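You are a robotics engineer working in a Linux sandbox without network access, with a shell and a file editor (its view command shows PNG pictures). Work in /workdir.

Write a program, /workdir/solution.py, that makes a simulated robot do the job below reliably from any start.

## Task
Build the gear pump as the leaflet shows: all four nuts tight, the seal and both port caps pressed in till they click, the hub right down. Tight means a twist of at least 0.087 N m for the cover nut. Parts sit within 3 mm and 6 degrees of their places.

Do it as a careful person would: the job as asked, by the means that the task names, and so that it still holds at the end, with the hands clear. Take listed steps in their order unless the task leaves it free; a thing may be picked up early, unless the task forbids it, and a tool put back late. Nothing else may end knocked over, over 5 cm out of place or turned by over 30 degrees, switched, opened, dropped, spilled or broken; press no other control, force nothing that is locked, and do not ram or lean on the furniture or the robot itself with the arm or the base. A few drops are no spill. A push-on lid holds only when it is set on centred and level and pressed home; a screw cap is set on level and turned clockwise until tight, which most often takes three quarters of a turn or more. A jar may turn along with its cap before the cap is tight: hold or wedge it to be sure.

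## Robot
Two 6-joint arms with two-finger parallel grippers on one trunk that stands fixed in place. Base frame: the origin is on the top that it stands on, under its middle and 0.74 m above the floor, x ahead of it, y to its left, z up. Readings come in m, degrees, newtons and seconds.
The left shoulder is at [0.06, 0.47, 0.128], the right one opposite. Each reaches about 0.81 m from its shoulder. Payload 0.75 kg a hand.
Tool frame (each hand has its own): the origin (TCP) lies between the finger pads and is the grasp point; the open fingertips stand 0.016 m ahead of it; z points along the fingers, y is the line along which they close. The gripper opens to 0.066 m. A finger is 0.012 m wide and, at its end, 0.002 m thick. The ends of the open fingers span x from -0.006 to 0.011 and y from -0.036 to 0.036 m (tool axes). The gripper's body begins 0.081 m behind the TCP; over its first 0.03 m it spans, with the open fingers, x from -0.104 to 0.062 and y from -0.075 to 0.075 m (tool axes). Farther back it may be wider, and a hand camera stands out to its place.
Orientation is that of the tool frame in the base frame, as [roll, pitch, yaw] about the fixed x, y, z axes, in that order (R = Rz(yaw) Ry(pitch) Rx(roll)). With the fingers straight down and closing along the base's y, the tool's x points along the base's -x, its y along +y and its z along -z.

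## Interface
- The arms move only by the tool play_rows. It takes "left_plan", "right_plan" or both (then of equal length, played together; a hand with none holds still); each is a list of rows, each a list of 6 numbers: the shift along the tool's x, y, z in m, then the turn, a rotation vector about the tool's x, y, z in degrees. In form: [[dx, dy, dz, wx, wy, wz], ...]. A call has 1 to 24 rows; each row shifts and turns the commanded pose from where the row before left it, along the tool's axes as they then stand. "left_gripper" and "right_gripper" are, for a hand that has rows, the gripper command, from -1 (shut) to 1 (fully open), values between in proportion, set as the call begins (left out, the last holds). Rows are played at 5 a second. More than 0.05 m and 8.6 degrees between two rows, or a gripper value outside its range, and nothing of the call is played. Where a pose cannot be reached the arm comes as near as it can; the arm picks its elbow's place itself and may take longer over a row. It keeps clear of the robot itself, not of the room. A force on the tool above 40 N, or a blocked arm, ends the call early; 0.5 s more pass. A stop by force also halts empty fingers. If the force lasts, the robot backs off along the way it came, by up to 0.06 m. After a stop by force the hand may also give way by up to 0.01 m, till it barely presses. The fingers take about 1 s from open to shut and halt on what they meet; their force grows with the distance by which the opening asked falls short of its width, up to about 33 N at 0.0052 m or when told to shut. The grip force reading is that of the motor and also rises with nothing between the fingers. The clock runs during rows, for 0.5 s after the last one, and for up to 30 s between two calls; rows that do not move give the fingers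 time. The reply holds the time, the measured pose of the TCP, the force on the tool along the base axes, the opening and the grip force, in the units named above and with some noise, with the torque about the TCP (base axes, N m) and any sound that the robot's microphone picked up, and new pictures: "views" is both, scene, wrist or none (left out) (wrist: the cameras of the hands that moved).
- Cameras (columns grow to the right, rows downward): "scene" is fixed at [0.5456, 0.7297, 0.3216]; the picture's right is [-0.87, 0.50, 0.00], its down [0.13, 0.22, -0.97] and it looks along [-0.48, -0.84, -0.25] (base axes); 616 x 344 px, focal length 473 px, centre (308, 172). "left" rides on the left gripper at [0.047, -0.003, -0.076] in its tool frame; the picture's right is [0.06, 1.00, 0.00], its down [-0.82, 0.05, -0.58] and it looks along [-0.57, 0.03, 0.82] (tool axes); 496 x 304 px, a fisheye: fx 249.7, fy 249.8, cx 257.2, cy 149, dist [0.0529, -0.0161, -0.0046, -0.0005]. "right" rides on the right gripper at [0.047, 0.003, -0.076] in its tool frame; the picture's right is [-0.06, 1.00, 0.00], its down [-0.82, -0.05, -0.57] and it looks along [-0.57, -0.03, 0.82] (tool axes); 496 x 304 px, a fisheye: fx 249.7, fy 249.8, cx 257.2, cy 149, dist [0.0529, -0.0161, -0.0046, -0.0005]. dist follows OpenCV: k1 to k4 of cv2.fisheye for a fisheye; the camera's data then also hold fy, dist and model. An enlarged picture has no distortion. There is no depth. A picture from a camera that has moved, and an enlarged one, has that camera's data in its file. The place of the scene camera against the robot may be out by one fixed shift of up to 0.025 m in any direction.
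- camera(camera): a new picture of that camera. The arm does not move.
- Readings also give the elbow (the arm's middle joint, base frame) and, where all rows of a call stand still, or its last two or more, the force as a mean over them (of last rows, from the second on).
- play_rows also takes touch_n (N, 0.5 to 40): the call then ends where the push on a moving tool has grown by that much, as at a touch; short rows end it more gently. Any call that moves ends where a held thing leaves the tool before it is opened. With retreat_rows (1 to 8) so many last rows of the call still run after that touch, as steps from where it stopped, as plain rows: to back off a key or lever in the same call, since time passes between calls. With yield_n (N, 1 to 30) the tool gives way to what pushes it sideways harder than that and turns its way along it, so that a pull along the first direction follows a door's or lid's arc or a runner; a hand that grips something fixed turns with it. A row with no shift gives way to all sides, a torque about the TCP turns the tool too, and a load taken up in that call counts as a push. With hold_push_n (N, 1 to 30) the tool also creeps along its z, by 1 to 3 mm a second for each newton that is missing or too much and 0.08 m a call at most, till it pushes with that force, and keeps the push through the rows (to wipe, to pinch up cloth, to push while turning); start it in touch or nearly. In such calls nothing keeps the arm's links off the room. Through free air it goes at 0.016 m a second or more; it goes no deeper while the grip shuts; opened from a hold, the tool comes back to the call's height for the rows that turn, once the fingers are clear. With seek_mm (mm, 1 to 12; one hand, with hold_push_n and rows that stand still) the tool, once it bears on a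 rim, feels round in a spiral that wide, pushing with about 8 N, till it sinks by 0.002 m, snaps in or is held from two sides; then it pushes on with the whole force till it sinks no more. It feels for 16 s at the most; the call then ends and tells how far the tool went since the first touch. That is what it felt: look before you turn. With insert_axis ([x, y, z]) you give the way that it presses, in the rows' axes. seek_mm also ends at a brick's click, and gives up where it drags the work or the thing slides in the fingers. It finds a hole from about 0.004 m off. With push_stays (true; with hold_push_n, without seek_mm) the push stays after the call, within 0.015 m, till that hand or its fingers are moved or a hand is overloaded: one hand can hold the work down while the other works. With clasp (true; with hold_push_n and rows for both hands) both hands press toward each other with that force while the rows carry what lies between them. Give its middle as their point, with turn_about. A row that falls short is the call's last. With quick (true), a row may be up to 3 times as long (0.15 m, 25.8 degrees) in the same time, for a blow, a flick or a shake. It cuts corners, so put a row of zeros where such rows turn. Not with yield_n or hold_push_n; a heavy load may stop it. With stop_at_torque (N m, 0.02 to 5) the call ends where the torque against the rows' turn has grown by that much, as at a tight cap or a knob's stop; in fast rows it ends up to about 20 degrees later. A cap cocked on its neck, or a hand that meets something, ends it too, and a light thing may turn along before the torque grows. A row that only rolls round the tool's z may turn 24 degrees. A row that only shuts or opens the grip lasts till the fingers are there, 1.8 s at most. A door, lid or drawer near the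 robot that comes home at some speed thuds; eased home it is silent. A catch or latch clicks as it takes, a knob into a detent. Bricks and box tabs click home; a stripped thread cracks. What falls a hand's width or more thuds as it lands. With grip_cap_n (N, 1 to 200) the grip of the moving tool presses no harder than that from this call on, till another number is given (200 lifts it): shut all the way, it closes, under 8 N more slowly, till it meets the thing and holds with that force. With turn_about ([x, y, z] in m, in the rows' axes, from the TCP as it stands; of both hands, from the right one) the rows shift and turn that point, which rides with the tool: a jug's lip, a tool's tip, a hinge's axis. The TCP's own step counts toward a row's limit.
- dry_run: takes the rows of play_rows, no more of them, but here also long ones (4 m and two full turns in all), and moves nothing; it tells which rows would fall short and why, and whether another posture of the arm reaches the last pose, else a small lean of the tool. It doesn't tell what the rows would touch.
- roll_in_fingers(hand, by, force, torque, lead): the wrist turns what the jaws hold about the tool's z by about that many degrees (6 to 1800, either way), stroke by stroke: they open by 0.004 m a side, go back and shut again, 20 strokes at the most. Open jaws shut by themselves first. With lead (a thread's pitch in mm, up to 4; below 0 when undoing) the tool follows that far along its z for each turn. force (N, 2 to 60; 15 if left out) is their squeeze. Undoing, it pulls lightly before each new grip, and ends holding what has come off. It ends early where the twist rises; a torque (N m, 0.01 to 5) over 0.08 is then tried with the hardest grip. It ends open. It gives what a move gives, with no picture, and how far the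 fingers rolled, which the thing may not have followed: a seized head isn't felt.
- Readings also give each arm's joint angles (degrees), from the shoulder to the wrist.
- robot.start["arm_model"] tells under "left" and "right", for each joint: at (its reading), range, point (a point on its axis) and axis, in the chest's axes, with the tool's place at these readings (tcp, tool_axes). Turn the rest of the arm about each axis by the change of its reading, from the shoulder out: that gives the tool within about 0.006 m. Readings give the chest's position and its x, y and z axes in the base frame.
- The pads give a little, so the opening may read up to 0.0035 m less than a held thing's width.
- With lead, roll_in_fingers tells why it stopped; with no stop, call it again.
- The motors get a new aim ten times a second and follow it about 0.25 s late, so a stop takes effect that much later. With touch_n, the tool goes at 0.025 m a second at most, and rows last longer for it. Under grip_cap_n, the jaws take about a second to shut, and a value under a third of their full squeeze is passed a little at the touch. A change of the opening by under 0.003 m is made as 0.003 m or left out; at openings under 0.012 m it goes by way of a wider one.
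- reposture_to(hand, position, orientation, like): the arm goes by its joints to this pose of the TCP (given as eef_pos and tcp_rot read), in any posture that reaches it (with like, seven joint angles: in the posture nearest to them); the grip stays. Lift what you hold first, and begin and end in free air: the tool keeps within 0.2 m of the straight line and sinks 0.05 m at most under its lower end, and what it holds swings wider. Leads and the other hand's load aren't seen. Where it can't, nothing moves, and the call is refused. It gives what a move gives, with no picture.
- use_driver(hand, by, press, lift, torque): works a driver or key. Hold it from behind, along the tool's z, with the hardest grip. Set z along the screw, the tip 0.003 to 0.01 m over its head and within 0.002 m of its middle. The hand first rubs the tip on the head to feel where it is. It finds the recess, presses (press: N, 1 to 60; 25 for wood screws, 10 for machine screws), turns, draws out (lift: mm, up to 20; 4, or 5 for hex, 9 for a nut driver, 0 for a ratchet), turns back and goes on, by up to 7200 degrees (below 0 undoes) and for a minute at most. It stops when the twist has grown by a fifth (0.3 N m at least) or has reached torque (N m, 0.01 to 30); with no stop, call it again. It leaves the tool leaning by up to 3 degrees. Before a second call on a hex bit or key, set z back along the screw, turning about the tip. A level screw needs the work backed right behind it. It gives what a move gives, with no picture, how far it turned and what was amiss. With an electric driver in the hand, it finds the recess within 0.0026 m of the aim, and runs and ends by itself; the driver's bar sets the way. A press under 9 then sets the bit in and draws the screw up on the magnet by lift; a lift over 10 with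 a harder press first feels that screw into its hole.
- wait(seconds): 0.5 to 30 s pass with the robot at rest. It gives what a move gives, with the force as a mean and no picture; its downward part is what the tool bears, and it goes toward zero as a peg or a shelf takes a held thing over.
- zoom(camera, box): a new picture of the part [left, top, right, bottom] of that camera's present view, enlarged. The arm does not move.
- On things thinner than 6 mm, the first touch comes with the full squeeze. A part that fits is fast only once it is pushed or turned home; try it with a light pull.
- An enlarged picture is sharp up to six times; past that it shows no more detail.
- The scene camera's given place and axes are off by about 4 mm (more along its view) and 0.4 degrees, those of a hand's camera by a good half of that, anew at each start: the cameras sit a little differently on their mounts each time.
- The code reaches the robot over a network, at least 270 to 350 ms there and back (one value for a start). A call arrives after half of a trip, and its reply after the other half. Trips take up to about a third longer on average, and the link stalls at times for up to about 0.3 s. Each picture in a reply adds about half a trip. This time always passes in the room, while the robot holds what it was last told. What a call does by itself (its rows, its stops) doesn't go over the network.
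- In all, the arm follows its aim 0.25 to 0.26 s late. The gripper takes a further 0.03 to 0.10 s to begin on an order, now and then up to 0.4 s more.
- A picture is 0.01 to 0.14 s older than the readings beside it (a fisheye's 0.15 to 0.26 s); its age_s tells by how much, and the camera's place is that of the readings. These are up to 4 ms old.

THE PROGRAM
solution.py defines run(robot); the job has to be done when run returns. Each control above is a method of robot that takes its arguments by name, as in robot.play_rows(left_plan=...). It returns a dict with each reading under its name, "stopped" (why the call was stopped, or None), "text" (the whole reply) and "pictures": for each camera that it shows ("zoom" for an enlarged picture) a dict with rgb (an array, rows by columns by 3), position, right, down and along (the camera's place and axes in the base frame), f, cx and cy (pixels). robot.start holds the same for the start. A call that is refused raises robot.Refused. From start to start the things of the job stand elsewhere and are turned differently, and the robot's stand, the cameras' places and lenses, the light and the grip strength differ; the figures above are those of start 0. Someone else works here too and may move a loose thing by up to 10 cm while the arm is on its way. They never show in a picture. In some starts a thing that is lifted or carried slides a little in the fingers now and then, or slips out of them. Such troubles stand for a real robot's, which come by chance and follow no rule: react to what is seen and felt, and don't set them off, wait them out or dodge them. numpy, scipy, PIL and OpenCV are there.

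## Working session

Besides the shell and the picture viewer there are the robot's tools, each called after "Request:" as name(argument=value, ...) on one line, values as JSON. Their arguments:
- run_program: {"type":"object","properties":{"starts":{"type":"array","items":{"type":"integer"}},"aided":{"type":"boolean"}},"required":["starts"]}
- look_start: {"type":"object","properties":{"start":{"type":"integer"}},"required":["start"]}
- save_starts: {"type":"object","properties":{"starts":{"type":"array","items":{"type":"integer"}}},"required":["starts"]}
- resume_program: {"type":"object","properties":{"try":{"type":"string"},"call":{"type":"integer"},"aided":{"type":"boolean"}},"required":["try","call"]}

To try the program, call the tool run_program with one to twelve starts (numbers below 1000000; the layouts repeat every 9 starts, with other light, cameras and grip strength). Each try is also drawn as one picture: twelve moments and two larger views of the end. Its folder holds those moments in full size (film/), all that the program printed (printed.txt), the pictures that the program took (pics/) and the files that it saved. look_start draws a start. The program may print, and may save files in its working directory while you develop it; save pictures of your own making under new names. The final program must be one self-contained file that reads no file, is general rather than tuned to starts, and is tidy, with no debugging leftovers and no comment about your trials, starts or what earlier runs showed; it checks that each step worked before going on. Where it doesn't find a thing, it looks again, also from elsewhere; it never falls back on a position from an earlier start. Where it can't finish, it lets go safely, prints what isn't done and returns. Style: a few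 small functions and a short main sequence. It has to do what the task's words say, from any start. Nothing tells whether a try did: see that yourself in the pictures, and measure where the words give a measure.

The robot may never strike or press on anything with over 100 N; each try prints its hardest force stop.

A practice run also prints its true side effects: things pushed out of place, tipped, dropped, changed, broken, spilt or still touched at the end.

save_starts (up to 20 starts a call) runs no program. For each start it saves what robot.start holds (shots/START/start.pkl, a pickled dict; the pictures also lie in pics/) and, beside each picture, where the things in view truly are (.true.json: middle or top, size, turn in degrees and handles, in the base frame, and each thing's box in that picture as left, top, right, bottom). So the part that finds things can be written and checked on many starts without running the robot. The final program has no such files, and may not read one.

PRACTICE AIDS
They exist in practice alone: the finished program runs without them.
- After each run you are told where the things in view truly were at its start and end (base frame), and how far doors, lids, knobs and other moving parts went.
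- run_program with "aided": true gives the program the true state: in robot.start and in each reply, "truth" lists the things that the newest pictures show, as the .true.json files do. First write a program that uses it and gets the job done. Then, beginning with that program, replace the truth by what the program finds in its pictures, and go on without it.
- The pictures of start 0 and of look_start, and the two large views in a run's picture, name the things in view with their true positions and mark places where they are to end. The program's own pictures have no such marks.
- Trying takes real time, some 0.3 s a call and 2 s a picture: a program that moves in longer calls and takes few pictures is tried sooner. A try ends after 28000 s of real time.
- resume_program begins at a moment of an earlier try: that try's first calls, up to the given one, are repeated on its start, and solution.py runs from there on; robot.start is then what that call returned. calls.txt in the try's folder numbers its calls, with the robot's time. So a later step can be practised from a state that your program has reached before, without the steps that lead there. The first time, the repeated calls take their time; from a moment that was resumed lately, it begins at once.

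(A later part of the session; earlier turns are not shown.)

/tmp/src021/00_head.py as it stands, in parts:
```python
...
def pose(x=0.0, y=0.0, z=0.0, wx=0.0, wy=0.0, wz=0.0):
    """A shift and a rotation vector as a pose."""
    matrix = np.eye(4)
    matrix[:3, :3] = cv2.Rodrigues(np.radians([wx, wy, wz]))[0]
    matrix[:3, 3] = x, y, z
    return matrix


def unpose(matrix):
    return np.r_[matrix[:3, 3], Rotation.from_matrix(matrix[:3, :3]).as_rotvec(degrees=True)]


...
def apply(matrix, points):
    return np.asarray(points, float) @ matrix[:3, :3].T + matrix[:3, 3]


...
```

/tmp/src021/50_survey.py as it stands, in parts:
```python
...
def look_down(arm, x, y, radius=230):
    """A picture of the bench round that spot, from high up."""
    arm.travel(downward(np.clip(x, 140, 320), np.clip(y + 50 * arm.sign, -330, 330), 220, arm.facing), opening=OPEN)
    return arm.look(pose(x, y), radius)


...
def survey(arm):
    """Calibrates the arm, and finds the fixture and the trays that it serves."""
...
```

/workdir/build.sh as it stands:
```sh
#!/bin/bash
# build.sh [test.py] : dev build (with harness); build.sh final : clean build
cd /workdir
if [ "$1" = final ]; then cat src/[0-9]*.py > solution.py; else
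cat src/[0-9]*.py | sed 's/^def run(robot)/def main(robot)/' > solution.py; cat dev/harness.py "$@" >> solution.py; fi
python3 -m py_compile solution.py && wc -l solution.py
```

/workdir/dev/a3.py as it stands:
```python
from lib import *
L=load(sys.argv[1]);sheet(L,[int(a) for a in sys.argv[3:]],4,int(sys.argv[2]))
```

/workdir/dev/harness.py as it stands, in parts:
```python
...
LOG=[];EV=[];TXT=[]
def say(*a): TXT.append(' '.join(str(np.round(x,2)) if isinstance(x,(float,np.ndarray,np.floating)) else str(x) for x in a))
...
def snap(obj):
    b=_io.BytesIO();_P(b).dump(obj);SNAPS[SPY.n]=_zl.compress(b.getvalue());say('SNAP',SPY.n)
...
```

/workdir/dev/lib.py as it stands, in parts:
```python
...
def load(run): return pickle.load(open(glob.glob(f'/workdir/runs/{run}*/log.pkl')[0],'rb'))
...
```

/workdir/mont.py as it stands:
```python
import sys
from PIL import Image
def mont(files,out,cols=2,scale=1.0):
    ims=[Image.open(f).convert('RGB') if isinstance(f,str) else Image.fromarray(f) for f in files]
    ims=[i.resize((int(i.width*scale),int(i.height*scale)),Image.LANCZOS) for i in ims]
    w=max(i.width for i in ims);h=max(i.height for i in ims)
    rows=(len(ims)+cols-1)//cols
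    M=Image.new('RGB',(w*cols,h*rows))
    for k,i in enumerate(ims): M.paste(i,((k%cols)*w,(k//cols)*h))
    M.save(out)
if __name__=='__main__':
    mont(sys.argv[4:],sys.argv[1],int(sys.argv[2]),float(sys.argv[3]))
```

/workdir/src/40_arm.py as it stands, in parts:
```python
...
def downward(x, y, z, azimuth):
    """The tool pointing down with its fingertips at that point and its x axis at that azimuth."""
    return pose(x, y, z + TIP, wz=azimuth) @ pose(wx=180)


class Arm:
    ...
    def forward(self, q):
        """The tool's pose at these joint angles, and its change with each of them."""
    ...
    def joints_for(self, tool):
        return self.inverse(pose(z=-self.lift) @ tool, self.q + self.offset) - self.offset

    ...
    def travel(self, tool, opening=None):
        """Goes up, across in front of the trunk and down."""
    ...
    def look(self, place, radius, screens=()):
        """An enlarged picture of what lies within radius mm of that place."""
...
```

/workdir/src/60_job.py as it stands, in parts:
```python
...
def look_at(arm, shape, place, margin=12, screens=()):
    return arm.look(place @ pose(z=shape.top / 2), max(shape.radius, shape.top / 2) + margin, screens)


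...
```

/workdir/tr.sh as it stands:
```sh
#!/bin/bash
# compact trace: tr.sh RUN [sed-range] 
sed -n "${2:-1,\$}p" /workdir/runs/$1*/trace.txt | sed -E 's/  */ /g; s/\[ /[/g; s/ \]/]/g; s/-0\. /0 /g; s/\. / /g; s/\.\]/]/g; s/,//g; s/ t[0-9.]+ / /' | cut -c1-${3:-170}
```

View /tmp/a.png

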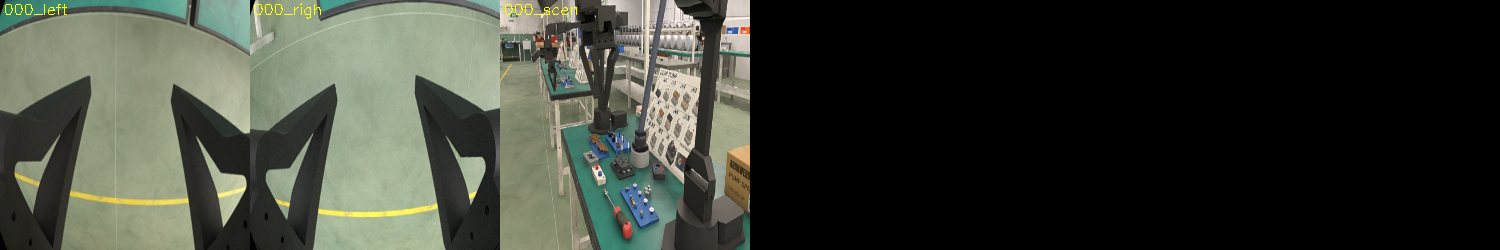

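```bash
cd /workdir; cat > dev/p1.py <<'E'
def dry(arm,*tools):
    ts=[arm.forward(arm.aim)[0]]+[arm.forward(arm.joints_for(t))[0] for t in tools]
    rows=[(unpose(inv(a)@b)/[1000,1000,1000,1,1,1]).tolist() for a,b in zip(ts,ts[1:])]
    try: return arm.robot.dry_run(**{arm.side+'_plan':rows})['text'].replace('\n',' | ')[:330]
    except arm.robot.Refused as e: return 'REFUSED '+str(e)
def main(robot):
    job=Job(robot);T={}
    def seen():
        for r in [robot.start]+[e['r'] for e in LOG if 'r' in e]:
            for t in r.get('truth',[]): T[(t['name'],tuple(np.round(t['centre'],2)))]=t
    def at(arm,t): return arm.places[FIXTURE]@pose(-115,-15,-30)@pose(t['centre'][0]*1000,t['centre'][1]*1000,0,wz=t['yaw']-90)
    arm=job.use('left');survey(arm);snap(job)
    for y in (-47,47): look_down(arm,*apply(arm.places[NUT_TRAY],(10,y,0))[:2],75)
    seen()
    for k,t in T.items():
        if k[0]=='cover nut' and t['tilt']>5:
            g=at(arm,t)@pose(z=8);say('NUT',t);arm.travel(downward(*g[:2,3],42,90));look_at(arm,NUT,g,24)
            arm.travel(downward(*g[:2,3],35,20));look_at(arm,NUT,g,14)
    arm.travel(downward(140,160,130,90));arm.look(pose(0,40,60),130)
    for k,t in T.items():
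        if k[0] in('front cover','coupling hub'):
            g=at(arm,t);say(k[0],g[:2,3],yaw(g))
            for turn in (90,270):
                tool=g@downward(0,0,4,turn)@pose(x=-3);say('  turn',turn,arm.joints_for(tool),dry(arm,pose(x=100,z=130)@tool,pose(z=130)@tool,pose(z=45)@tool,tool))
    if abs(next(t for k,t in T.items() if k[0]=='front cover')['centre'][0]+.039)<.003:
        for az in (90,-90,180,0):
            for x in (-40,0,40):
                for y in (140,110,80,50):
                    tool=downward(x,y,10,az);say('  P',az,x,y,dry(arm,pose(y=100)@tool,tool)[:150])
    arm=job.use('right');survey(arm);snap(job);seen()
    for k,t in T.items():
        if k[0]=='wear plate' and t['centre'][1]>-.25:
            g=at(arm,t)@pose(z=16);say('PLATE',t);look_down(arm,140,-120)
            arm.travel(downward(*g[:2,3],70,-90));look_at(arm,PLATE,g,24)
            if t['tilt']>5:
                arm.travel(downward(*g[:2,3],70,-150));look_at(arm,PLATE,g,24)
                arm.travel(downward(*g[:2,3],70,-30));look_at(arm,PLATE,g,24)
    job.use(None)
E
./build.sh dev/p1.py
```

```text
1125 solution.py
```

Request:
run_program(starts=[0,1,2,3,4,5,6,7,8], aided=true)

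```text
start 0: the program ran to its end; ended at 141 s after 63 calls; force stops 0; side effects: none; picture: runs/024_start0/film.png
truly, at the start (base frame, m): drive gear middle [0.069, -0.275, 0.045], turned 90.0 degrees; idler gear middle [0.069, -0.21, 0.027], turned 90.0 degrees; dowel pin middle [0.02, -0.242, 0.028], turned 90.0 degrees; wear plate middle [0.17, -0.299, 0.018], turned 90.0 degrees; dowel pin middle [0.02, -0.178, 0.028], turned 90.0 degrees; wear plate middle [0.175, -0.166, 0.018], turned 93.0 degrees; thick washer middle [0.123, 0.171, 0.018], turned 90.0 degrees; thick washer middle [0.123, 0.217, 0.018], turned 90.0 degrees; thick washer middle [0.123, 0.263, 0.018], turned 90.0 degrees; thick washer middle [0.123, 0.309, 0.018], turned 90.0 degrees; gear case middle [0.265, -0.132, 0.01], turned 88.0 degrees; front cover middle [0.063, 0.146, 0.01], turned 99.0 degrees; coupling hub middle [0.055, 0.271, 0.011], turned 113.0 degrees; cover nut middle [0.158, 0.177, 0.013], turned 84.0 degrees; cover nut middle [0.18, 0.223, 0.013], turned 81.0 degrees; cover nut middle [0.155, 0.273, 0.013], turned 91.0 degrees
truly, at the end (base frame, m): drive gear middle [0.069, -0.275, 0.045], turned 90.0 degrees; idler gear middle [0.069, -0.21, 0.027], turned 90.0 degrees; dowel pin middle [0.02, -0.242, 0.028], turned 90.0 degrees; wear plate middle [0.17, -0.299, 0.018], turned 90.0 degrees; dowel pin middle [0.02, -0.178, 0.028], turned 90.0 degrees; wear plate middle [0.175, -0.166, 0.018], turned 93.0 degrees; thick washer middle [0.123, 0.171, 0.018], turned 90.0 degrees; thick washer middle [0.123, 0.217, 0.018], turned 90.0 degrees; thick washer middle [0.123, 0.263, 0.018], turned 90.0 degrees; thick washer middle [0.123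, 0.309, 0.018], turned 90.0 degrees; gear case middle [0.265, -0.132, 0.01], turned 88.0 degrees; front cover middle [0.063, 0.146, 0.01], turned 99.0 degrees; coupling hub middle [0.055, 0.271, 0.011], turned 113.0 degrees; cover nut middle [0.158, 0.177, 0.013], turned 84.0 degrees; cover nut middle [0.18, 0.223, 0.013], turned 81.0 degrees; cover nut middle [0.155, 0.273, 0.013], turned 91.0 degrees
calls 63 clock 141.1 real 124

start 1: the program ran to its end; ended at 154 s after 67 calls; force stops 0; side effects: none; picture: runs/024_start1/film.png
truly, at the start (base frame, m): drive gear middle [0.069, -0.275, 0.045], turned 90.0 degrees; idler gear middle [0.069, -0.21, 0.027], turned 90.0 degrees; dowel pin middle [0.02, -0.242, 0.028], turned 90.0 degrees; wear plate middle [0.174, -0.298, 0.018], turned 89.0 degrees; dowel pin middle [0.02, -0.178, 0.028], turned 90.0 degrees; wear plate middle [0.169, -0.169, 0.018], turned 88.0 degrees; thick washer middle [0.123, 0.171, 0.018], turned 90.0 degrees; thick washer middle [0.123, 0.217, 0.018], turned 90.0 degrees; thick washer middle [0.123, 0.263, 0.018], turned 90.0 degrees; thick washer middle [0.123, 0.309, 0.018], turned 90.0 degrees; gear case middle [0.29, -0.146, 0.01], turned 102.0 degrees; front cover middle [-0.026, 0.144, 0.01], turned 88.0 degrees; coupling hub middle [0.079, 0.271, 0.011], turned 116.0 degrees; cover nut middle [0.139, 0.173, 0.013], turned 98.0 degrees; cover nut middle [0.167, 0.217, 0.021], turned 90.0 degrees; cover nut middle [0.158, 0.243, 0.013], turned 88.0 degrees
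truly, at the end (base frame, m): drive gear middle [0.069, -0.275, 0.045], turned 90.0 degrees; idler gear middle [0.069, -0.21, 0.027], turned 90.0 degrees; dowel pin middle [0.02, -0.242, 0.028], turned 90.0 degrees; wear plate middle [0.174, -0.298, 0.018], turned 89.0 degrees; dowel pin middle [0.02, -0.178, 0.028], turned 90.0 degrees; wear plate middle [0.169, -0.169, 0.018], turned 88.0 degrees; thick washer middle [0.123, 0.171, 0.018], turned 90.0 degrees; thick washer middle [0.123, 0.217, 0.018], turned 90.0 degrees; thick washer middle [0.123, 0.263, 0.018], turned 90.0 degrees; thick washer middle [0.123, 0.309, 0.018], turned 90.0 degrees; gear case middle [0.29, -0.146, 0.01], turned 102.0 degrees; front cover middle [-0.026, 0.144, 0.01], turned 88.0 degrees; coupling hub middle [0.079, 0.271, 0.011], turned 116.0 degrees; cover nut middle [0.139, 0.173, 0.013], turned 98.0 degrees; cover nut middle [0.167, 0.217, 0.021], turned 90.0 degrees; cover nut middle [0.158, 0.243, 0.013], turned 88.0 degrees
calls 67 clock 154.1 real 137

start 2: the program ran to its end; ended at 148 s after 63 calls; force stops 0; side effects: none; picture: runs/024_start2/film.png
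truly, at the start (base frame, m): drive gear middle [0.069, -0.275, 0.045], turned 90.0 degrees; idler gear middle [0.069, -0.21, 0.027], turned 90.0 degrees; dowel pin middle [0.02, -0.242, 0.028], turned 90.0 degrees; wear plate middle [0.17, -0.299, 0.018], turned 90.0 degrees; wear plate middle [0.164, -0.168, 0.018], turned 85.0 degrees; thick washer middle [0.123, 0.171, 0.018], turned 90.0 degrees; thick washer middle [0.123, 0.217, 0.018], turned 90.0 degrees; thick washer middle [0.123, 0.263, 0.018], turned 90.0 degrees; thick washer middle [0.123, 0.309, 0.018], turned 90.0 degrees; gear case middle [0.267, -0.21, 0.01], turned 97.0 degrees; front cover middle [-0.014, 0.212, 0.01], turned 118.0 degrees; coupling hub middle [0.074, 0.294, 0.011], turned 80.0 degrees; cover nut middle [0.177, 0.192, 0.013], turned 92.0 degrees; cover nut middle [0.157, 0.235, 0.013], turned 83.0 degrees; cover nut middle [0.171, 0.281, 0.013], turned 104.0 degrees; cover nut middle [0.182, 0.308, 0.013], turned 89.0 degrees
truly, at the end (base frame, m): drive gear middle [0.069, -0.275, 0.045], turned 90.0 degrees; idler gear middle [0.069, -0.21, 0.027], turned 90.0 degrees; dowel pin middle [0.02, -0.242, 0.028], turned 90.0 degrees; wear plate middle [0.17, -0.299, 0.018], turned 90.0 degrees; dowel pin middle [0.02, -0.178, 0.028], turned 90.0 degrees; wear plate middle [0.164, -0.168, 0.018], turned 85.0 degrees; thick washer middle [0.123, 0.171, 0.018], turned 90.0 degrees; thick washer middle [0.123, 0.217, 0.018], turned 90.0 degrees; thick washer middle [0.123, 0.263, 0.018], turned 90.0 degrees; thick washer middle [0.123, 0.309, 0.018], turned 90.0 degrees; gear case middle [0.267, -0.21, 0.01], turned 97.0 degrees; front cover middle [-0.014, 0.212, 0.01],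 turned 118.0 degrees; coupling hub middle [0.074, 0.294, 0.011], turned 80.0 degrees; cover nut middle [0.177, 0.192, 0.013], turned 92.0 degrees; cover nut middle [0.157, 0.235, 0.013], turned 83.0 degrees; cover nut middle [0.171, 0.281, 0.013], turned 104.0 degrees
calls 63 clock 148.2 real 116

start 3: the program ran to its end; ended at 194 s after 123 calls; force stops 0; side effects: none; picture: runs/024_start3/film.png
truly, at the start (base frame, m): drive gear middle [0.069, -0.275, 0.045], turned 90.0 degrees; idler gear middle [0.069, -0.21, 0.027], turned 90.0 degrees; dowel pin middle [0.02, -0.242, 0.028], turned 90.0 degrees; wear plate middle [0.17, -0.299, 0.018], turned 90.0 degrees; dowel pin middle [0.02, -0.178, 0.028], turned 90.0 degrees; wear plate middle [0.157, -0.184, 0.017], turned 89.0 degrees; thick washer middle [0.123, 0.171, 0.018], turned 90.0 degrees; thick washer middle [0.123, 0.217, 0.018], turned 90.0 degrees; thick washer middle [0.123, 0.263, 0.018], turned 90.0 degrees; thick washer middle [0.123, 0.309, 0.018], turned 90.0 degrees; gear case middle [0.248, -0.118, 0.01], turned 99.0 degrees; front cover middle [-0.039, 0.118, 0.01], turned 65.0 degrees; coupling hub middle [0.081, 0.215, 0.011], turned 98.0 degrees; cover nut middle [0.157, 0.167, 0.013], turned 80.0 degrees; cover nut middle [0.166, 0.232, 0.013], turned -20.0 degrees; cover nut middle [0.171, 0.247, 0.013], turned -34.0 degrees
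truly, at the end (base frame, m): drive gear middle [0.069, -0.275, 0.045], turned 90.0 degrees; idler gear middle [0.069, -0.21, 0.027], turned 90.0 degrees; wear plate middle [0.17, -0.299, 0.018], turned 90.0 degrees; dowel pin middle [0.02, -0.178, 0.028], turned 90.0 degrees; wear plate middle [0.157, -0.184, 0.017], turned 89.0 degrees; thick washer middle [0.123, 0.171, 0.018], turned 90.0 degrees; thick washer middle [0.123, 0.217, 0.018], turned 90.0 degrees; thick washer middle [0.123, 0.263, 0.018], turned 90.0 degrees; thick washer middle [0.123, 0.309, 0.018], turned 90.0 degrees; gear case middle [0.248, -0.118, 0.01], turned 99.0 degrees; front cover middle [-0.039, 0.118, 0.01], turned 65.0 degrees; coupling hub middle [0.081, 0.215, 0.011], turned 98.0 degrees; cover nut middle [0.157, 0.167, 0.013], turned 80.0 degrees; cover nut middle [0.166, 0.232, 0.013], turned -20.0 degrees; cover nut middle [0.171, 0.247, 0.013], turned -34.0 degrees; cover nut middle [0.161, 0.298, 0.013], turned 93.0 degrees
calls 123 clock 193.3 real 161

start 4: the program ran to its end; ended at 147 s after 63 calls; force stops 0; side effects: none; picture: runs/024_start4/film.png
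truly, at the start (base frame, m): idler gear middle [0.069, -0.21, 0.027], turned 90.0 degrees; dowel pin middle [0.02, -0.242, 0.028], turned 90.0 degrees; wear plate middle [0.169, -0.305, 0.018], turned 87.0 degrees; dowel pin middle [0.02, -0.178, 0.028], turned 90.0 degrees; wear plate middle [0.17, -0.171, 0.018], turned 90.0 degrees; thick washer middle [0.123, 0.171, 0.018], turned 90.0 degrees; thick washer middle [0.123, 0.217, 0.018], turned 90.0 degrees; thick washer middle [0.123, 0.263, 0.018], turned 90.0 degrees; thick washer middle [0.123, 0.309, 0.018], turned 90.0 degrees; gear case middle [0.269, -0.094, 0.01], turned 111.0 degrees; front cover middle [0.002, 0.153, 0.01], turned 67.0 degrees; coupling hub middle [0.033, 0.282, 0.011], turned 89.0 degrees; cover nut middle [0.167, 0.171, 0.021], turned 90.0 degrees; cover nut middle [0.181, 0.23, 0.013], turned 84.0 degrees; cover nut middle [0.175, 0.277, 0.013], turned 70.0 degrees; cover nut middle [0.167, 0.309, 0.021], turned 90.0 degrees
truly, at the end (base frame, m): wear plate middle [0.169, -0.305, 0.018], turned 87.0 degrees; dowel pin middle [0.02, -0.178, 0.028], turned 90.0 degrees; wear plate middle [0.17, -0.171, 0.018], turned 90.0 degrees; thick washer middle [0.123, 0.171, 0.018], turned 90.0 degrees; thick washer middle [0.123, 0.217, 0.018], turned 90.0 degrees; thick washer middle [0.123, 0.263, 0.018], turned 90.0 degrees; thick washer middle [0.123, 0.309, 0.018], turned 90.0 degrees; gear case middle [0.269, -0.094, 0.01], turned 111.0 degrees; front cover middle [0.002, 0.153, 0.01], turned 67.0 degrees; coupling hub middle [0.033, 0.282, 0.011], turned 89.0 degrees; cover nut middle [0.167, 0.171, 0.021], turned 90.0 degrees; cover nut middle [0.181, 0.23, 0.013], turned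 84.0 degrees; cover nut middle [0.175, 0.277, 0.013], turned 70.0 degrees; cover nut middle [0.167, 0.309, 0.021], turned 90.0 degrees; port cap middle [0.245, -0.01, 0.018], turned 90.0 degrees; port cap middle [0.245, 0.04, 0.018], turned 90.0 degrees
calls 63 clock 146.8 real 125

start 5: the program ran to its end; ended at 142 s after 63 calls; force stops 0; side effects: none; picture: runs/024_start5/film.png
truly, at the start (base frame, m): drive gear middle [0.069, -0.275, 0.045], turned 90.0 degrees; idler gear middle [0.069, -0.21, 0.027], turned 90.0 degrees; dowel pin middle [0.02, -0.242, 0.028], turned 90.0 degrees; wear plate middle [0.17, -0.299, 0.018], turned 90.0 degrees; dowel pin middle [0.02, -0.178, 0.028], turned 90.0 degrees; wear plate middle [0.179, -0.17, 0.018], turned 92.0 degrees; thick washer middle [0.123, 0.171, 0.018], turned 90.0 degrees; thick washer middle [0.123, 0.217, 0.018], turned 90.0 degrees; thick washer middle [0.123, 0.263, 0.018], turned 90.0 degrees; thick washer middle [0.123, 0.309, 0.018], turned 90.0 degrees; gear case middle [0.274, -0.197, 0.01], turned 96.0 degrees; front cover middle [0.012, 0.148, 0.01], turned 69.0 degrees; coupling hub middle [0.001, 0.334, 0.011], turned 100.0 degrees; cover nut middle [0.158, 0.178, 0.013], turned 104.0 degrees; cover nut middle [0.172, 0.23, 0.013], turned 78.0 degrees; cover nut middle [0.158, 0.259, 0.013], turned 84.0 degrees
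truly, at the end (base frame, m): drive gear middle [0.069, -0.275, 0.045], turned 90.0 degrees; idler gear middle [0.069, -0.21, 0.027], turned 90.0 degrees; dowel pin middle [0.02, -0.242, 0.028], turned 90.0 degrees; wear plate middle [0.17, -0.299, 0.018], turned 90.0 degrees; dowel pin middle [0.02, -0.178, 0.028], turned 90.0 degrees; wear plate middle [0.179, -0.17, 0.018], turned 92.0 degrees; thick washer middle [0.123, 0.171, 0.018], turned 90.0 degrees; thick washer middle [0.123, 0.217, 0.018], turned 90.0 degrees; thick washer middle [0.123, 0.263, 0.018], turned 90.0 degrees; thick washer middle [0.123, 0.309, 0.018], turned 90.0 degrees; gear case middle [0.274, -0.197, 0.01], turned 96.0 degrees; front cover middle [0.012, 0.148, 0.01], turned 69.0 degrees; coupling hub middle [0.001, 0.334, 0.011], turned 100.0 degrees; cover nut middle [0.158, 0.178, 0.013], turned 104.0 degrees; cover nut middle [0.172, 0.23, 0.013], turned 78.0 degrees; cover nut middle [0.158, 0.259, 0.013], turned 84.0 degrees
calls 63 clock 141.5 real 122

start 6: the program ran to its end; ended at 145 s after 63 calls; force stops 0; side effects: none; picture: runs/024_start6/film.png
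truly, at the start (base frame, m): drive gear middle [0.069, -0.275, 0.045], turned 90.0 degrees; idler gear middle [0.069, -0.21, 0.027], turned 90.0 degrees; dowel pin middle [0.02, -0.242, 0.028], turned 90.0 degrees; wear plate middle [0.176, -0.303, 0.018], turned 96.0 degrees; dowel pin middle [0.02, -0.178, 0.028], turned 90.0 degrees; wear plate middle [0.17, -0.171, 0.018], turned 90.0 degrees; thick washer middle [0.123, 0.171, 0.018], turned 90.0 degrees; thick washer middle [0.123, 0.217, 0.018], turned 90.0 degrees; thick washer middle [0.123, 0.263, 0.018], turned 90.0 degrees; thick washer middle [0.123, 0.309, 0.018], turned 90.0 degrees; gear case middle [0.297, -0.101, 0.01], turned 95.0 degrees; front cover middle [0.057, 0.164, 0.01], turned 92.0 degrees; cover nut middle [0.167, 0.171, 0.021], turned 90.0 degrees; cover nut middle [0.16, 0.231, 0.013], turned 98.0 degrees; cover nut middle [0.181, 0.283, 0.013], turned 95.0 degrees; cover nut middle [0.153, 0.295, 0.013], turned 90.0 degrees
truly, at the end (base frame, m): drive gear middle [0.069, -0.275, 0.045], turned 90.0 degrees; idler gear middle [0.069, -0.21, 0.027], turned 90.0 degrees; dowel pin middle [0.02, -0.242, 0.028], turned 90.0 degrees; wear plate middle [0.176, -0.303, 0.018], turned 96.0 degrees; dowel pin middle [0.02, -0.178, 0.028], turned 90.0 degrees; wear plate middle [0.17, -0.171, 0.018], turned 90.0 degrees; thick washer middle [0.123, 0.171, 0.018], turned 90.0 degrees; thick washer middle [0.123, 0.217, 0.018], turned 90.0 degrees; thick washer middle [0.123, 0.263, 0.018], turned 90.0 degrees; thick washer middle [0.123, 0.309, 0.018], turned 90.0 degrees; gear case middle [0.297, -0.101, 0.01], turned 95.0 degrees; front cover middle [0.057, 0.164, 0.01], turned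 92.0 degrees; coupling hub middle [-0.006, 0.323, 0.011], turned 129.0 degrees; cover nut middle [0.167, 0.171, 0.021], turned 90.0 degrees; cover nut middle [0.16, 0.231, 0.013], turned 98.0 degrees; cover nut middle [0.181, 0.283, 0.013], turned 95.0 degrees
calls 63 clock 144.6 real 121

start 7: the program ran to its end; ended at 140 s after 62 calls; force stops 0; side effects: none; picture: runs/024_start7/film.png
truly, at the start (base frame, m): drive gear middle [0.069, -0.275, 0.045], turned 90.0 degrees; idler gear middle [0.069, -0.21, 0.027], turned 90.0 degrees; dowel pin middle [0.02, -0.242, 0.028], turned 90.0 degrees; wear plate middle [0.162, -0.295, 0.018], turned 92.0 degrees; dowel pin middle [0.02, -0.178, 0.028], turned 90.0 degrees; wear plate middle [0.17, -0.171, 0.018], turned 90.0 degrees; thick washer middle [0.123, 0.171, 0.018], turned 90.0 degrees; thick washer middle [0.123, 0.217, 0.018], turned 90.0 degrees; thick washer middle [0.123, 0.263, 0.018], turned 90.0 degrees; thick washer middle [0.123, 0.309, 0.018], turned 90.0 degrees; gear case middle [0.257, -0.138, 0.01], turned 75.0 degrees; front cover middle [-0.006, 0.215, 0.01], turned 106.0 degrees; coupling hub middle [0.074, 0.269, 0.011], turned 90.0 degrees; cover nut middle [0.175, 0.184, 0.013], turned 105.0 degrees; cover nut middle [0.154, 0.213, 0.013], turned 88.0 degrees; cover nut middle [0.178, 0.241, 0.013], turned 91.0 degrees
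truly, at the end (base frame, m): drive gear middle [0.069, -0.275, 0.045], turned 90.0 degrees; idler gear middle [0.069, -0.21, 0.027], turned 90.0 degrees; dowel pin middle [0.02, -0.242, 0.028], turned 90.0 degrees; wear plate middle [0.162, -0.295, 0.018], turned 92.0 degrees; dowel pin middle [0.02, -0.178, 0.028], turned 90.0 degrees; wear plate middle [0.17, -0.171, 0.018], turned 90.0 degrees; thick washer middle [0.123, 0.171, 0.018], turned 90.0 degrees; thick washer middle [0.123, 0.217, 0.018], turned 90.0 degrees; thick washer middle [0.123, 0.263, 0.018], turned 90.0 degrees; thick washer middle [0.123, 0.309, 0.018], turned 90.0 degrees; gear case middle [0.257, -0.138, 0.01], turned 75.0 degrees; front cover middle [-0.006, 0.215, 0.01], turned 106.0 degrees; coupling hub middle [0.074, 0.269, 0.011], turned 90.0 degrees; cover nut middle [0.175, 0.184, 0.013], turned 105.0 degrees; cover nut middle [0.154, 0.213, 0.013], turned 88.0 degrees; cover nut middle [0.178, 0.241, 0.013], turned 91.0 degrees
calls 62 clock 140.3 real 130

start 8: the program ran to its end; ended at 143 s after 63 calls; force stops 0; side effects: none; picture: runs/024_start8/film.png
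truly, at the start (base frame, m): drive gear middle [0.069, -0.275, 0.045], turned 90.0 degrees; idler gear middle [0.069, -0.21, 0.027], turned 90.0 degrees; dowel pin middle [0.02, -0.242, 0.028], turned 90.0 degrees; wear plate middle [0.17, -0.299, 0.018], turned 90.0 degrees; dowel pin middle [0.02, -0.178, 0.028], turned 90.0 degrees; wear plate middle [0.167, -0.169, 0.018], turned 92.0 degrees; thick washer middle [0.123, 0.171, 0.018], turned 90.0 degrees; thick washer middle [0.123, 0.217, 0.018], turned 90.0 degrees; thick washer middle [0.123, 0.263, 0.018], turned 90.0 degrees; thick washer middle [0.123, 0.309, 0.018], turned 90.0 degrees; gear case middle [0.26, -0.227, 0.01], turned 63.0 degrees; front cover middle [0.014, 0.181, 0.01], turned 92.0 degrees; coupling hub middle [0.066, 0.318, 0.011], turned 60.0 degrees; cover nut middle [0.167, 0.171, 0.021], turned 90.0 degrees; cover nut middle [0.169, 0.233, 0.013], turned 88.0 degrees; cover nut middle [0.172, 0.277, 0.013], turned 92.0 degrees
truly, at the end (base frame, m): drive gear middle [0.069, -0.275, 0.045], turned 90.0 degrees; idler gear middle [0.069, -0.21, 0.027], turned 90.0 degrees; dowel pin middle [0.02, -0.242, 0.028], turned 90.0 degrees; wear plate middle [0.17, -0.299, 0.018], turned 90.0 degrees; dowel pin middle [0.02, -0.178, 0.028], turned 90.0 degrees; wear plate middle [0.167, -0.169, 0.018], turned 92.0 degrees; thick washer middle [0.123, 0.171, 0.018], turned 90.0 degrees; thick washer middle [0.123, 0.217, 0.018], turned 90.0 degrees; thick washer middle [0.123, 0.263, 0.018], turned 90.0 degrees; thick washer middle [0.123, 0.309, 0.018], turned 90.0 degrees; gear case middle [0.26, -0.227, 0.01], turned 63.0 degrees; front cover middle [0.014, 0.181, 0.01], turned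 92.0 degrees; coupling hub middle [0.066, 0.318, 0.011], turned 60.0 degrees; cover nut middle [0.167, 0.171, 0.021], turned 90.0 degrees; cover nut middle [0.169, 0.233, 0.013], turned 88.0 degrees; cover nut middle [0.172, 0.277, 0.013], turned 92.0 degrees
calls 63 clock 143.3 real 120
```

```bash
cd /workdir; for r in 0 1 2 3 4 5 6 7 8; do echo == $r; ./tr.sh 024_start$r 1,\$ 260 | grep -A2 "^front\|^coupling" | grep -v "^--"; done | cut -c1-250;  ./tr.sh 024_start3 1,\$ 260 | grep " P "
```

```text
== 0
front cover [66.36 146.15] 9.05
 turn 90 [88.81 8.53 122.9 -0.59 50.37 11.54] every row is in reach
 turn 270 [88.95 7.59 124.26 -0.61 49.87 -168.31] left hand would fall short: row 1 2 (row 1: joint 6 at its end (1 is at the shoulder); short by 0.004 m and 9.0 degrees; another posture of the arm reaches the last pose)
coupling hub [58.25 271.14] 23.05
 turn 90 [90.17 -12.18 148.22 -0.58 45.76 26.89] every row is in reach
 turn 270 [90.87 -13.3 149.29 -0.62 45.73 -152.38] left hand would fall short: row 1 (row 1: joint 6 at its end (1 is at the shoulder); short by 0.003 m and 3.0 degrees; another posture of the arm reaches the last pose)
== 1
front cover [-32.76 143.62] -3.17
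 turn 90 [105.74 10.51 119.69 -2.87 49.18 13.48] every row is in reach
 turn 270 [105.96 9.61 121.04 -2.89 48.64 -166.29] left hand would fall short: row 2 3 4 (row 2: joint 6 at its end (1 is at the shoulder); short by 0.103 m and 2.0 degrees; another posture of the arm reaches the last pose)
coupling hub [74.81 268.45] 24.83
 turn 90 [85.47 -11.83 147.83 -2.86 43.38 21.2] every row is in reach
 turn 270 [86.07 -12.94 148.9 -2.9 43.32 -158.17] left hand would fall short: row 1 (row 1: joint 6 at its end (1 is at the shoulder); short by 0.006 m and 7.0 degrees; another posture of the arm reaches the last pose)
== 2
front cover [-9.41 213.06] 28.64
 turn 90 [104.69 -0.83 135.3 1.21 46.71 43.73] every row is in reach
 turn 270 [105.63 -1.55 136.19 1.12 46.47 -135.27] every row is in reach
coupling hub [77.66 296.04] -9.36
 turn 90 [84.5 -17.33 152.56 1.15 45.96 -14.42] every row is in reach
 turn 270 [83.99 -18.62 153.63 1.18 46.1 165.05] every row is in reach
== 3
front cover [-43.41 116.75] -25.01
 turn 90 [106.38 15.08 112.66 -0.42 51.32 -8.89] left hand would fall short: row 2 3 4 (row 2: the arm would meet the robot's body; short by 0.065 m and 0.0 degrees; another posture of the arm reaches the last pose)
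 turn 270 [106.23 14.18 114.07 -0.4 50.72 170.96] every row is in reach
coupling hub [76.61 213.73] 7.99
 turn 90 [86.22 -2.04 136.81 -0.41 44.29 3.95] every row is in reach
 turn 270 [86.32 -3.03 138.01 -0.41 43.99 -175.95] left hand would fall short: row 1 2 (row 1: joint 6 at its end (1 is at the shoulder); short by 0.009 m and 20.0 degrees; another posture of the arm reaches the last pose)
== 4
front cover [5.79 155.09] -22.0
 turn 90 [99.88 7.3 124.02 2.95 48.51 -14.21] every row is in reach
 turn 270 [99.65 6.4 125.32 2.97 48.03 165.55] every row is in reach
coupling hub [34.54 284.61] -0.0
 turn 90 [97.68 -15.02 150.49 2.97 44.36 5.59] every row is in reach
 turn 270 [97.94 -16.24 151.58 2.94 44.4 -174.14] left hand would fall short: row 2 3 4 (row 2: joint 6 at its end (1 is at the shoulder); short by 0.033 m and 1.0 degrees; another posture of the arm reaches the last pose)
== 5
front cover [4.27 146.29] -21.31
 turn 90 [99.87 9.49 121.87 -2.61 48.6 -12.28] every row is in reach
 turn 270 [99.65 8.57 123.2 -2.58 48.1 167.48] every row is in reach
coupling hub [-5.72 332.35] 9.69
 turn 90 [114.85 -21.84 156.51 -2.57 45.28 33.66] left hand would fall short: row 4 (row 4: the arm would meet the robot's body; short by 0.02 m and 0.0 degrees; no clear posture reaches the last pose from here; it does with the tool turned by [9.0 1
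 turn 270 [116.17 -23.05 157.37 -2.63 45.56 -144.97] left hand would fall short: row 1 4 (row 1: joint 6 at its end (1 is at the shoulder); short by 0.01 m and 9.0 degrees; no clear posture reaches the last pose from here; it does with the tool turne
== 6
front cover [57.75 159.81] 0.91
 turn 90 [90.39 5.99 126.21 -2.52 49.15 0.41] every row is in reach
 turn 270 [90.41 5.06 127.52 -2.53 48.69 -179.56] left hand would fall short: row 1 2 3 4 (row 1: joint 6 at its end (1 is at the shoulder); short by 0.004 m and 22.0 degrees; no clear posture reaches the last pose from here; it does with the tool tu
coupling hub [-2.22 319.98] 37.91
 turn 90 [111.57 -20.54 155.32 -2.47 46.56 58.56] left hand would fall short: row 3 4 (row 3: the arm would meet the robot's body; short by 0.012 m and 0.0 degrees; no clear posture reaches the last pose from here; it does with the tool turned by [24
 turn 270 [113.43 -21.23 155.84 -2.58 46.68 -119.5] left hand would fall short: row 3 4 (row 3: the arm would meet the robot's body; short by 0.009 m and 0.0 degrees; no clear posture reaches the last pose from here; it does with the tool turned by [
== 7
front cover [-0.07 214.35] 16.11
 turn 90 [102.9 -1.44 136.21 -0.78 47.32 24.91] every row is in reach
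 turn 270 [103.57 -2.33 137.3 -0.85 47.03 -154.38] every row is in reach
coupling hub [79.83 268.5] 0.11
 turn 90 [84.46 -11.85 147.81 -0.82 46.13 -9.5] every row is in reach
 turn 270 [84.3 -13.04 148.97 -0.81 46.08 170.33] left hand would fall short: row 1 2 3 4 (row 1: joint 6 at its end (1 is at the shoulder); short by 0.025 m and 36.0 degrees; another posture of the arm reaches the last pose)
== 8
front cover [10.06 179.86] 1.26
 turn 90 [99.63 3.81 129.25 -1.48 46.62 11.29] every row is in reach
 turn 270 [99.85 2.85 130.55 -1.51 46.19 -168.47] left hand would fall short: row 1 2 (row 1: joint 6 at its end (1 is at the shoulder); short by 0.002 m and 13.0 degrees; another posture of the arm reaches the last pose)
coupling hub [63.83 316.18] -30.74
 turn 90 [89.15 -21.83 156.34 -1.53 45.17 -31.16] left hand would fall short: row 4 (row 4: the arm would meet the robot's body; short by 0.031 m and 0.0 degrees; no clear posture reaches the last pose from here; it does with the tool turned by [8.0 
 turn 270 [87.87 -23.09 157.25 -1.46 45.44 147.52] left hand would fall short: row 4 (row 4: the arm would meet the robot's body; short by 0.042 m and 0.0 degrees; no clear posture reaches the last pose from here; it does with the tool turned by [15.
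 P 90 -40 140 every row is in reach
 P 90 -40 110 left hand would fall short: row 2 (row 2: the arm would meet the robot's body; short by 0.026 m and 0.0 degrees; no clear posture reaches the last pos
 P 90 -40 80 left hand would fall short: row 2 (row 2: the arm would meet the robot's body; short by 0.056 m and 0.0 degrees; no clear posture reaches the last pos
 P 90 -40 50 left hand would fall short: row 2 (row 2: the arm would meet the robot's body; short by 0.087 m and 0.0 degrees; no clear posture reaches the last pos
 P 90 0 140 every row is in reach
 P 90 0 110 left hand would fall short: row 2 (row 2: the arm would meet the robot's body; short by 0.028 m and 0.0 degrees; no clear posture reaches the last pos
 P 90 0 80 left hand would fall short: row 2 (row 2: the arm would meet the robot's body; short by 0.058 m and 0.0 degrees; no clear posture reaches the last pos
 P 90 0 50 left hand would fall short: row 2 (row 2: the arm would meet the robot's body; short by 0.088 m and 0.0 degrees; no clear posture reaches the last pos
 P 90 40 140 every row is in reach
 P 90 40 110 every row is in reach
 P 90 40 80 every row is in reach
 P 90 40 50 left hand would fall short: row 2 (row 2: the arm would meet the robot's body; short by 0.025 m and 0.0 degrees; no clear posture reaches the last pos
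 P -90 -40 140 left hand would fall short: row 1 2 (row 1: joint 6 at its end (1 is at the shoulder); short by 0.029 m and 22.0 degrees; another posture of the arm 
 P -90 -40 110 left hand would fall short: row 1 2 (row 1: joint 6 at its end (1 is at the shoulder); short by 0.027 m and 20.0 degrees; another posture of the arm 
 P -90 -40 80 left hand would fall short: row 1 2 (row 1: joint 6 at its end (1 is at the shoulder); short by 0.024 m and 19.0 degrees; another posture of the arm 
 P -90 -40 50 left hand would fall short: row 1 2 (row 1: joint 6 at its end (1 is at the shoulder); short by 0.023 m and 18.0 degrees; no clear posture reaches th
 P -90 0 140 left hand would fall short: row 1 2 (row 1: joint 6 at its end (1 is at the shoulder); short by 0.018 m and 15.0 degrees; another posture of the arm 
 P -90 0 110 left hand would fall short: row 1 2 (row 1: joint 6 at its end (1 is at the shoulder); short by 0.016 m and 15.0 degrees; another posture of the arm 
 P -90 0 80 left hand would fall short: row 1 2 (row 1: joint 6 at its end (1 is at the shoulder); short by 0.015 m and 14.0 degrees; no clear posture reaches th
 P -90 0 50 left hand would fall short: row 1 2 (row 1: joint 6 at its end (1 is at the shoulder); short by 0.014 m and 13.0 degrees; no clear posture reaches th
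 P -90 40 140 left hand would fall short: row 1 2 (row 1: joint 6 at its end (1 is at the shoulder); short by 0.008 m and 7.0 degrees; no clear posture reaches the
 P -90 40 110 left hand would fall short: row 1 2 (row 1: joint 6 at its end (1 is at the shoulder); short by 0.007 m and 7.0 degrees; no clear posture reaches the
 P -90 40 80 left hand would fall short: row 1 2 (row 1: joint 6 at its end (1 is at the shoulder); short by 0.007 m and 6.0 degrees; no clear posture reaches the
 P -90 40 50 left hand would fall short: row 1 2 (row 1: joint 6 at its end (1 is at the shoulder); short by 0.006 m and 6.0 degrees; no clear posture reaches the
 P 180 -40 140 every row is in reach
 P 180 -40 110 every row is in reach
 P 180 -40 80 left hand would fall short: row 2 (row 2: the arm would meet the robot's body; short by 0.024 m and 0.0 degrees; no clear posture reaches the last pos
 P 180 -40 50 left hand would fall short: row 2 (row 2: the arm would meet the robot's body; short by 0.055 m and 0.0 degrees; no clear posture reaches the last pos
 P 180 0 140 every row is in reach
 P 180 0 110 every row is in reach
 P 180 0 80 left hand would fall short: row 2 (row 2: the arm would meet the robot's body; short by 0.03 m and 0.0 degrees; no clear posture reaches the last pose
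 P 180 0 50 left hand would fall short: row 2 (row 2: the arm would meet the robot's body; short by 0.059 m and 0.0 degrees; no clear posture reaches the last pos
 P 180 40 140 every row is in reach
 P 180 40 110 every row is in reach
 P 180 40 80 left hand would fall short: row 2 (row 2: the arm would meet the robot's body; short by 0.024 m and 0.0 degrees; no clear posture reaches the last pos
 P 180 40 50 left hand would fall short: row 2 (row 2: the arm would meet the robot's body; short by 0.053 m and 0.0 degrees; no clear posture reaches the last pos
 P 0 -40 140 every row is in reach
 P 0 -40 110 every row is in reach
 P 0 -40 80 left hand would fall short: row 2 (row 2: the arm would meet the robot's body; short by 0.025 m and 0.0 degrees; no clear posture reaches the last pos
 P 0 -40 50 left hand would fall short: row 2 (row 2: the arm would meet the robot's body; short by 0.055 m and 0.0 degrees; no clear posture reaches the last pos
 P 0 0 140 every row is in reach
 P 0 0 110 every row is in reach
 P 0 0 80 left hand would fall short: row 2 (row 2: the arm would meet the robot's body; short by 0.03 m and 0.0 degrees; no clear posture reaches the last pose
 P 0 0 50 left hand would fall short: row 2 (row 2: the arm would meet the robot's body; short by 0.059 m and 0.0 degrees; no clear posture reaches the last pos
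 P 0 40 140 every row is in reach
 P 0 40 110 every row is in reach
 P 0 40 80 left hand would fall short: row 2 (row 2: the arm would meet the robot's body; short by 0.024 m and 0.0 degrees; no clear posture reaches the last pos
 P 0 40 50 left hand would fall short: row 2 (row 2: the arm would meet the robot's body; short by 0.053 m and 0.0 degrees; no clear posture reaches the last pos
```

```bash
cd /workdir
./tr.sh 024_start3 1,\$ 260 | grep -A9 "^NUT\|^PLATE" | grep "look\|NUT\|PLATE" | cut -c1-250; ./tr.sh 024_start5 1,\$ 400 | grep -A2 "^coupling"| cut -c150-;./tr.sh 024_start6 1,\$ 400 | grep -A2 "^coupling"| cut -c150-; ./tr.sh 024_start8 1,\$ 400 | grep -A2 "^coupling"| cut -c150-; cd dev; python3 - <<'E'
from lib import *
L=load('024_start3');print([e['n'] for e in L['ev'] if e['ev']=='look'])
d=[e for e in L['log'] if e['call']=='dry_run'];print({k:v for k,v in d[0]['r'].items() if k!='truth'})
L=load('021_start4')
for e in L['log'][900:902]+L['log'][922:924]: print({k:v for k,v in e['r'].items() if not k.startswith(('left','right','chest','truth','pict','text'))},e['r']['text'][:260])
E
cd ..; ./tr.sh 021_start4 | grep -A3 " # 901\| # 923" | cut -c1-200
```

```text
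NUT {'name': 'cover nut' 'centre': [0.166 0.232 0.013] 'size': [0.01 0.012 0.009] 'yaw': -20.0 'tilt': 180 'foot_top_z': [0.008 0.017]}
 26 look f1079
 28 look f1572
NUT {'name': 'cover nut' 'centre': [0.171 0.247 0.013] 'size': [0.01 0.012 0.009] 'yaw': -34.0 'tilt': 90 'foot_top_z': [0.006 0.021]}
 30 look f1073
 32 look f1572
 34 look f424
PLATE {'name': 'wear plate' 'centre': [0.157 -0.184 0.017] 'size': [0.094 0.056 0.004] 'yaw': 89.0 'tilt': 17 'foot_top_z': [0.005 0.028]}
 115 look f389
 117 look f510
 119 look f508
 122 look f510

0.0 degrees; no clear posture reaches the last pose from here; it does with the tool turned by [9.0 12.0 0.0] degrees about the base axes)
0.01 m and 9.0 degrees; no clear posture reaches the last pose from here; it does with the tool turned by [9.0 12.0 0.0] degrees about the base axes)

nd 0.0 degrees; no clear posture reaches the last pose from here; it does with the tool turned by [24.0 17.0 1.0] degrees about the base axes)
 and 0.0 degrees; no clear posture reaches the last pose from here; it does with the tool turned by [17.0 -24.0 0.0] degrees about the base axes)

 0.0 degrees; no clear posture reaches the last pose from here; it does with the tool turned by [8.0 13.0 0.0] degrees about the base axes)
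d 0.0 degrees; no clear posture reaches the last pose from here; it does with the tool turned by [15.0 4.0 0.0] degrees about the base axes)
[3, 5, 7, 10, 13, 15, 17, 20, 22, 24, 26, 28, 30, 32, 34, 91, 93, 95, 98, 101, 103, 105, 109, 113, 115, 117, 119, 122]
{'stopped': None, 'text': "left hand would fall short: row 2, 3, 4 (row 2: the arm would meet the robot's body; short by 0.065 m and 0.0 degrees; another posture of the arm reaches the last pose)", 'left hand would fall short': "row 2, 3, 4 (row 2: the arm would meet the robot's body; short by 0.065 m and 0.0 degrees; another posture of the arm reaches the last pose)", 'pictures': {}}
{'stopped': None, 'clock': 2000.8} clock: 2000.8
left_eef_pos: [0.2984, 0.422, 0.2126]
left_tcp_rot: [-179.3, 3.1, 88.2]
left_force: [-0.2, -0.2, -0.4]
left_wrist_torque: [0.0, -0.01, 0.0]
left_gripper_width: 0.066
left_grasp_force: 0.1
left_joint angles: [8.8, -21.6, 0.0, 114.8, 3.1, 87.2, -83
{'stopped': None, '6.79 times; it has an f, cx and cy of its own': ''} 6.79 times; it has an f, cx and cy of its own
{'stopped': None, 'clock': 2055.7} clock: 2055.7
left_eef_pos: [0.2984, 0.422, 0.2126]
left_tcp_rot: [-179.3, 3.1, 88.2]
left_force: [0.4, -0.8, 0.2]
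left_wrist_torque: [-0.04, -0.02, 0.01]
left_gripper_width: 0.066
left_grasp_force: 0.1
left_joint angles: [8.8, -21.6, 0.0, 114.8, 3.1, 87.2, -8
{'stopped': None, '1.60 times; it has an f, cx and cy of its own': ''} 1.60 times; it has an f, cx and cy of its own
 # 901 play_rows right hand out of reach approached as far as the arm can: row 11 (row 11: the arm is stretched; short by 0.008 m and 0.0 degrees)
 901 r mv [263.6 214.6 40.5] err [-43.7 -130.7 44.4] [-1 0.1 -1.3] F [0.3 -0.2 0.1] w 65.4 
 902 look f1697
 search@902 SEAL [262.9 216.5 0 -0] d [-0.7 1.9 0 0 0 -0] sup 0.35
--
 # 923 play_rows right hand out of reach approached as far as the arm can: row 2 (row 2: joint 5 at its end (1 is at the shoulder); short by 0.008 m and 0.0 degrees)
 923 r mv [230 30 220] err [-3.1 -28.7 27.1] [-0.6 0.8 -0.3] F [-1.9 -5.3 -2.4] w 65.4 
 924 look f400
 search@924 SEAL [70.7 -20.5 0 0] d [0 0.3 0 0 0 0] sup 0.67
```

```bash
cd /workdir/dev; python3 a3.py 024_start3 380 22 24 30 32 34 117 119 122;  python3 - <<'E'
from lib import *
L=load('021_start4')
e=[e for e in L['log'] if e['n']==901][0];print([ (k,v) for k,v in e['r'].items() if 'reach' in k])
E
```

```text
[('right hand out of reach, approached as far as the arm can', 'row 11 (row 11: the arm is stretched; short by 0.008 m and 0.0 degrees)')]
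```

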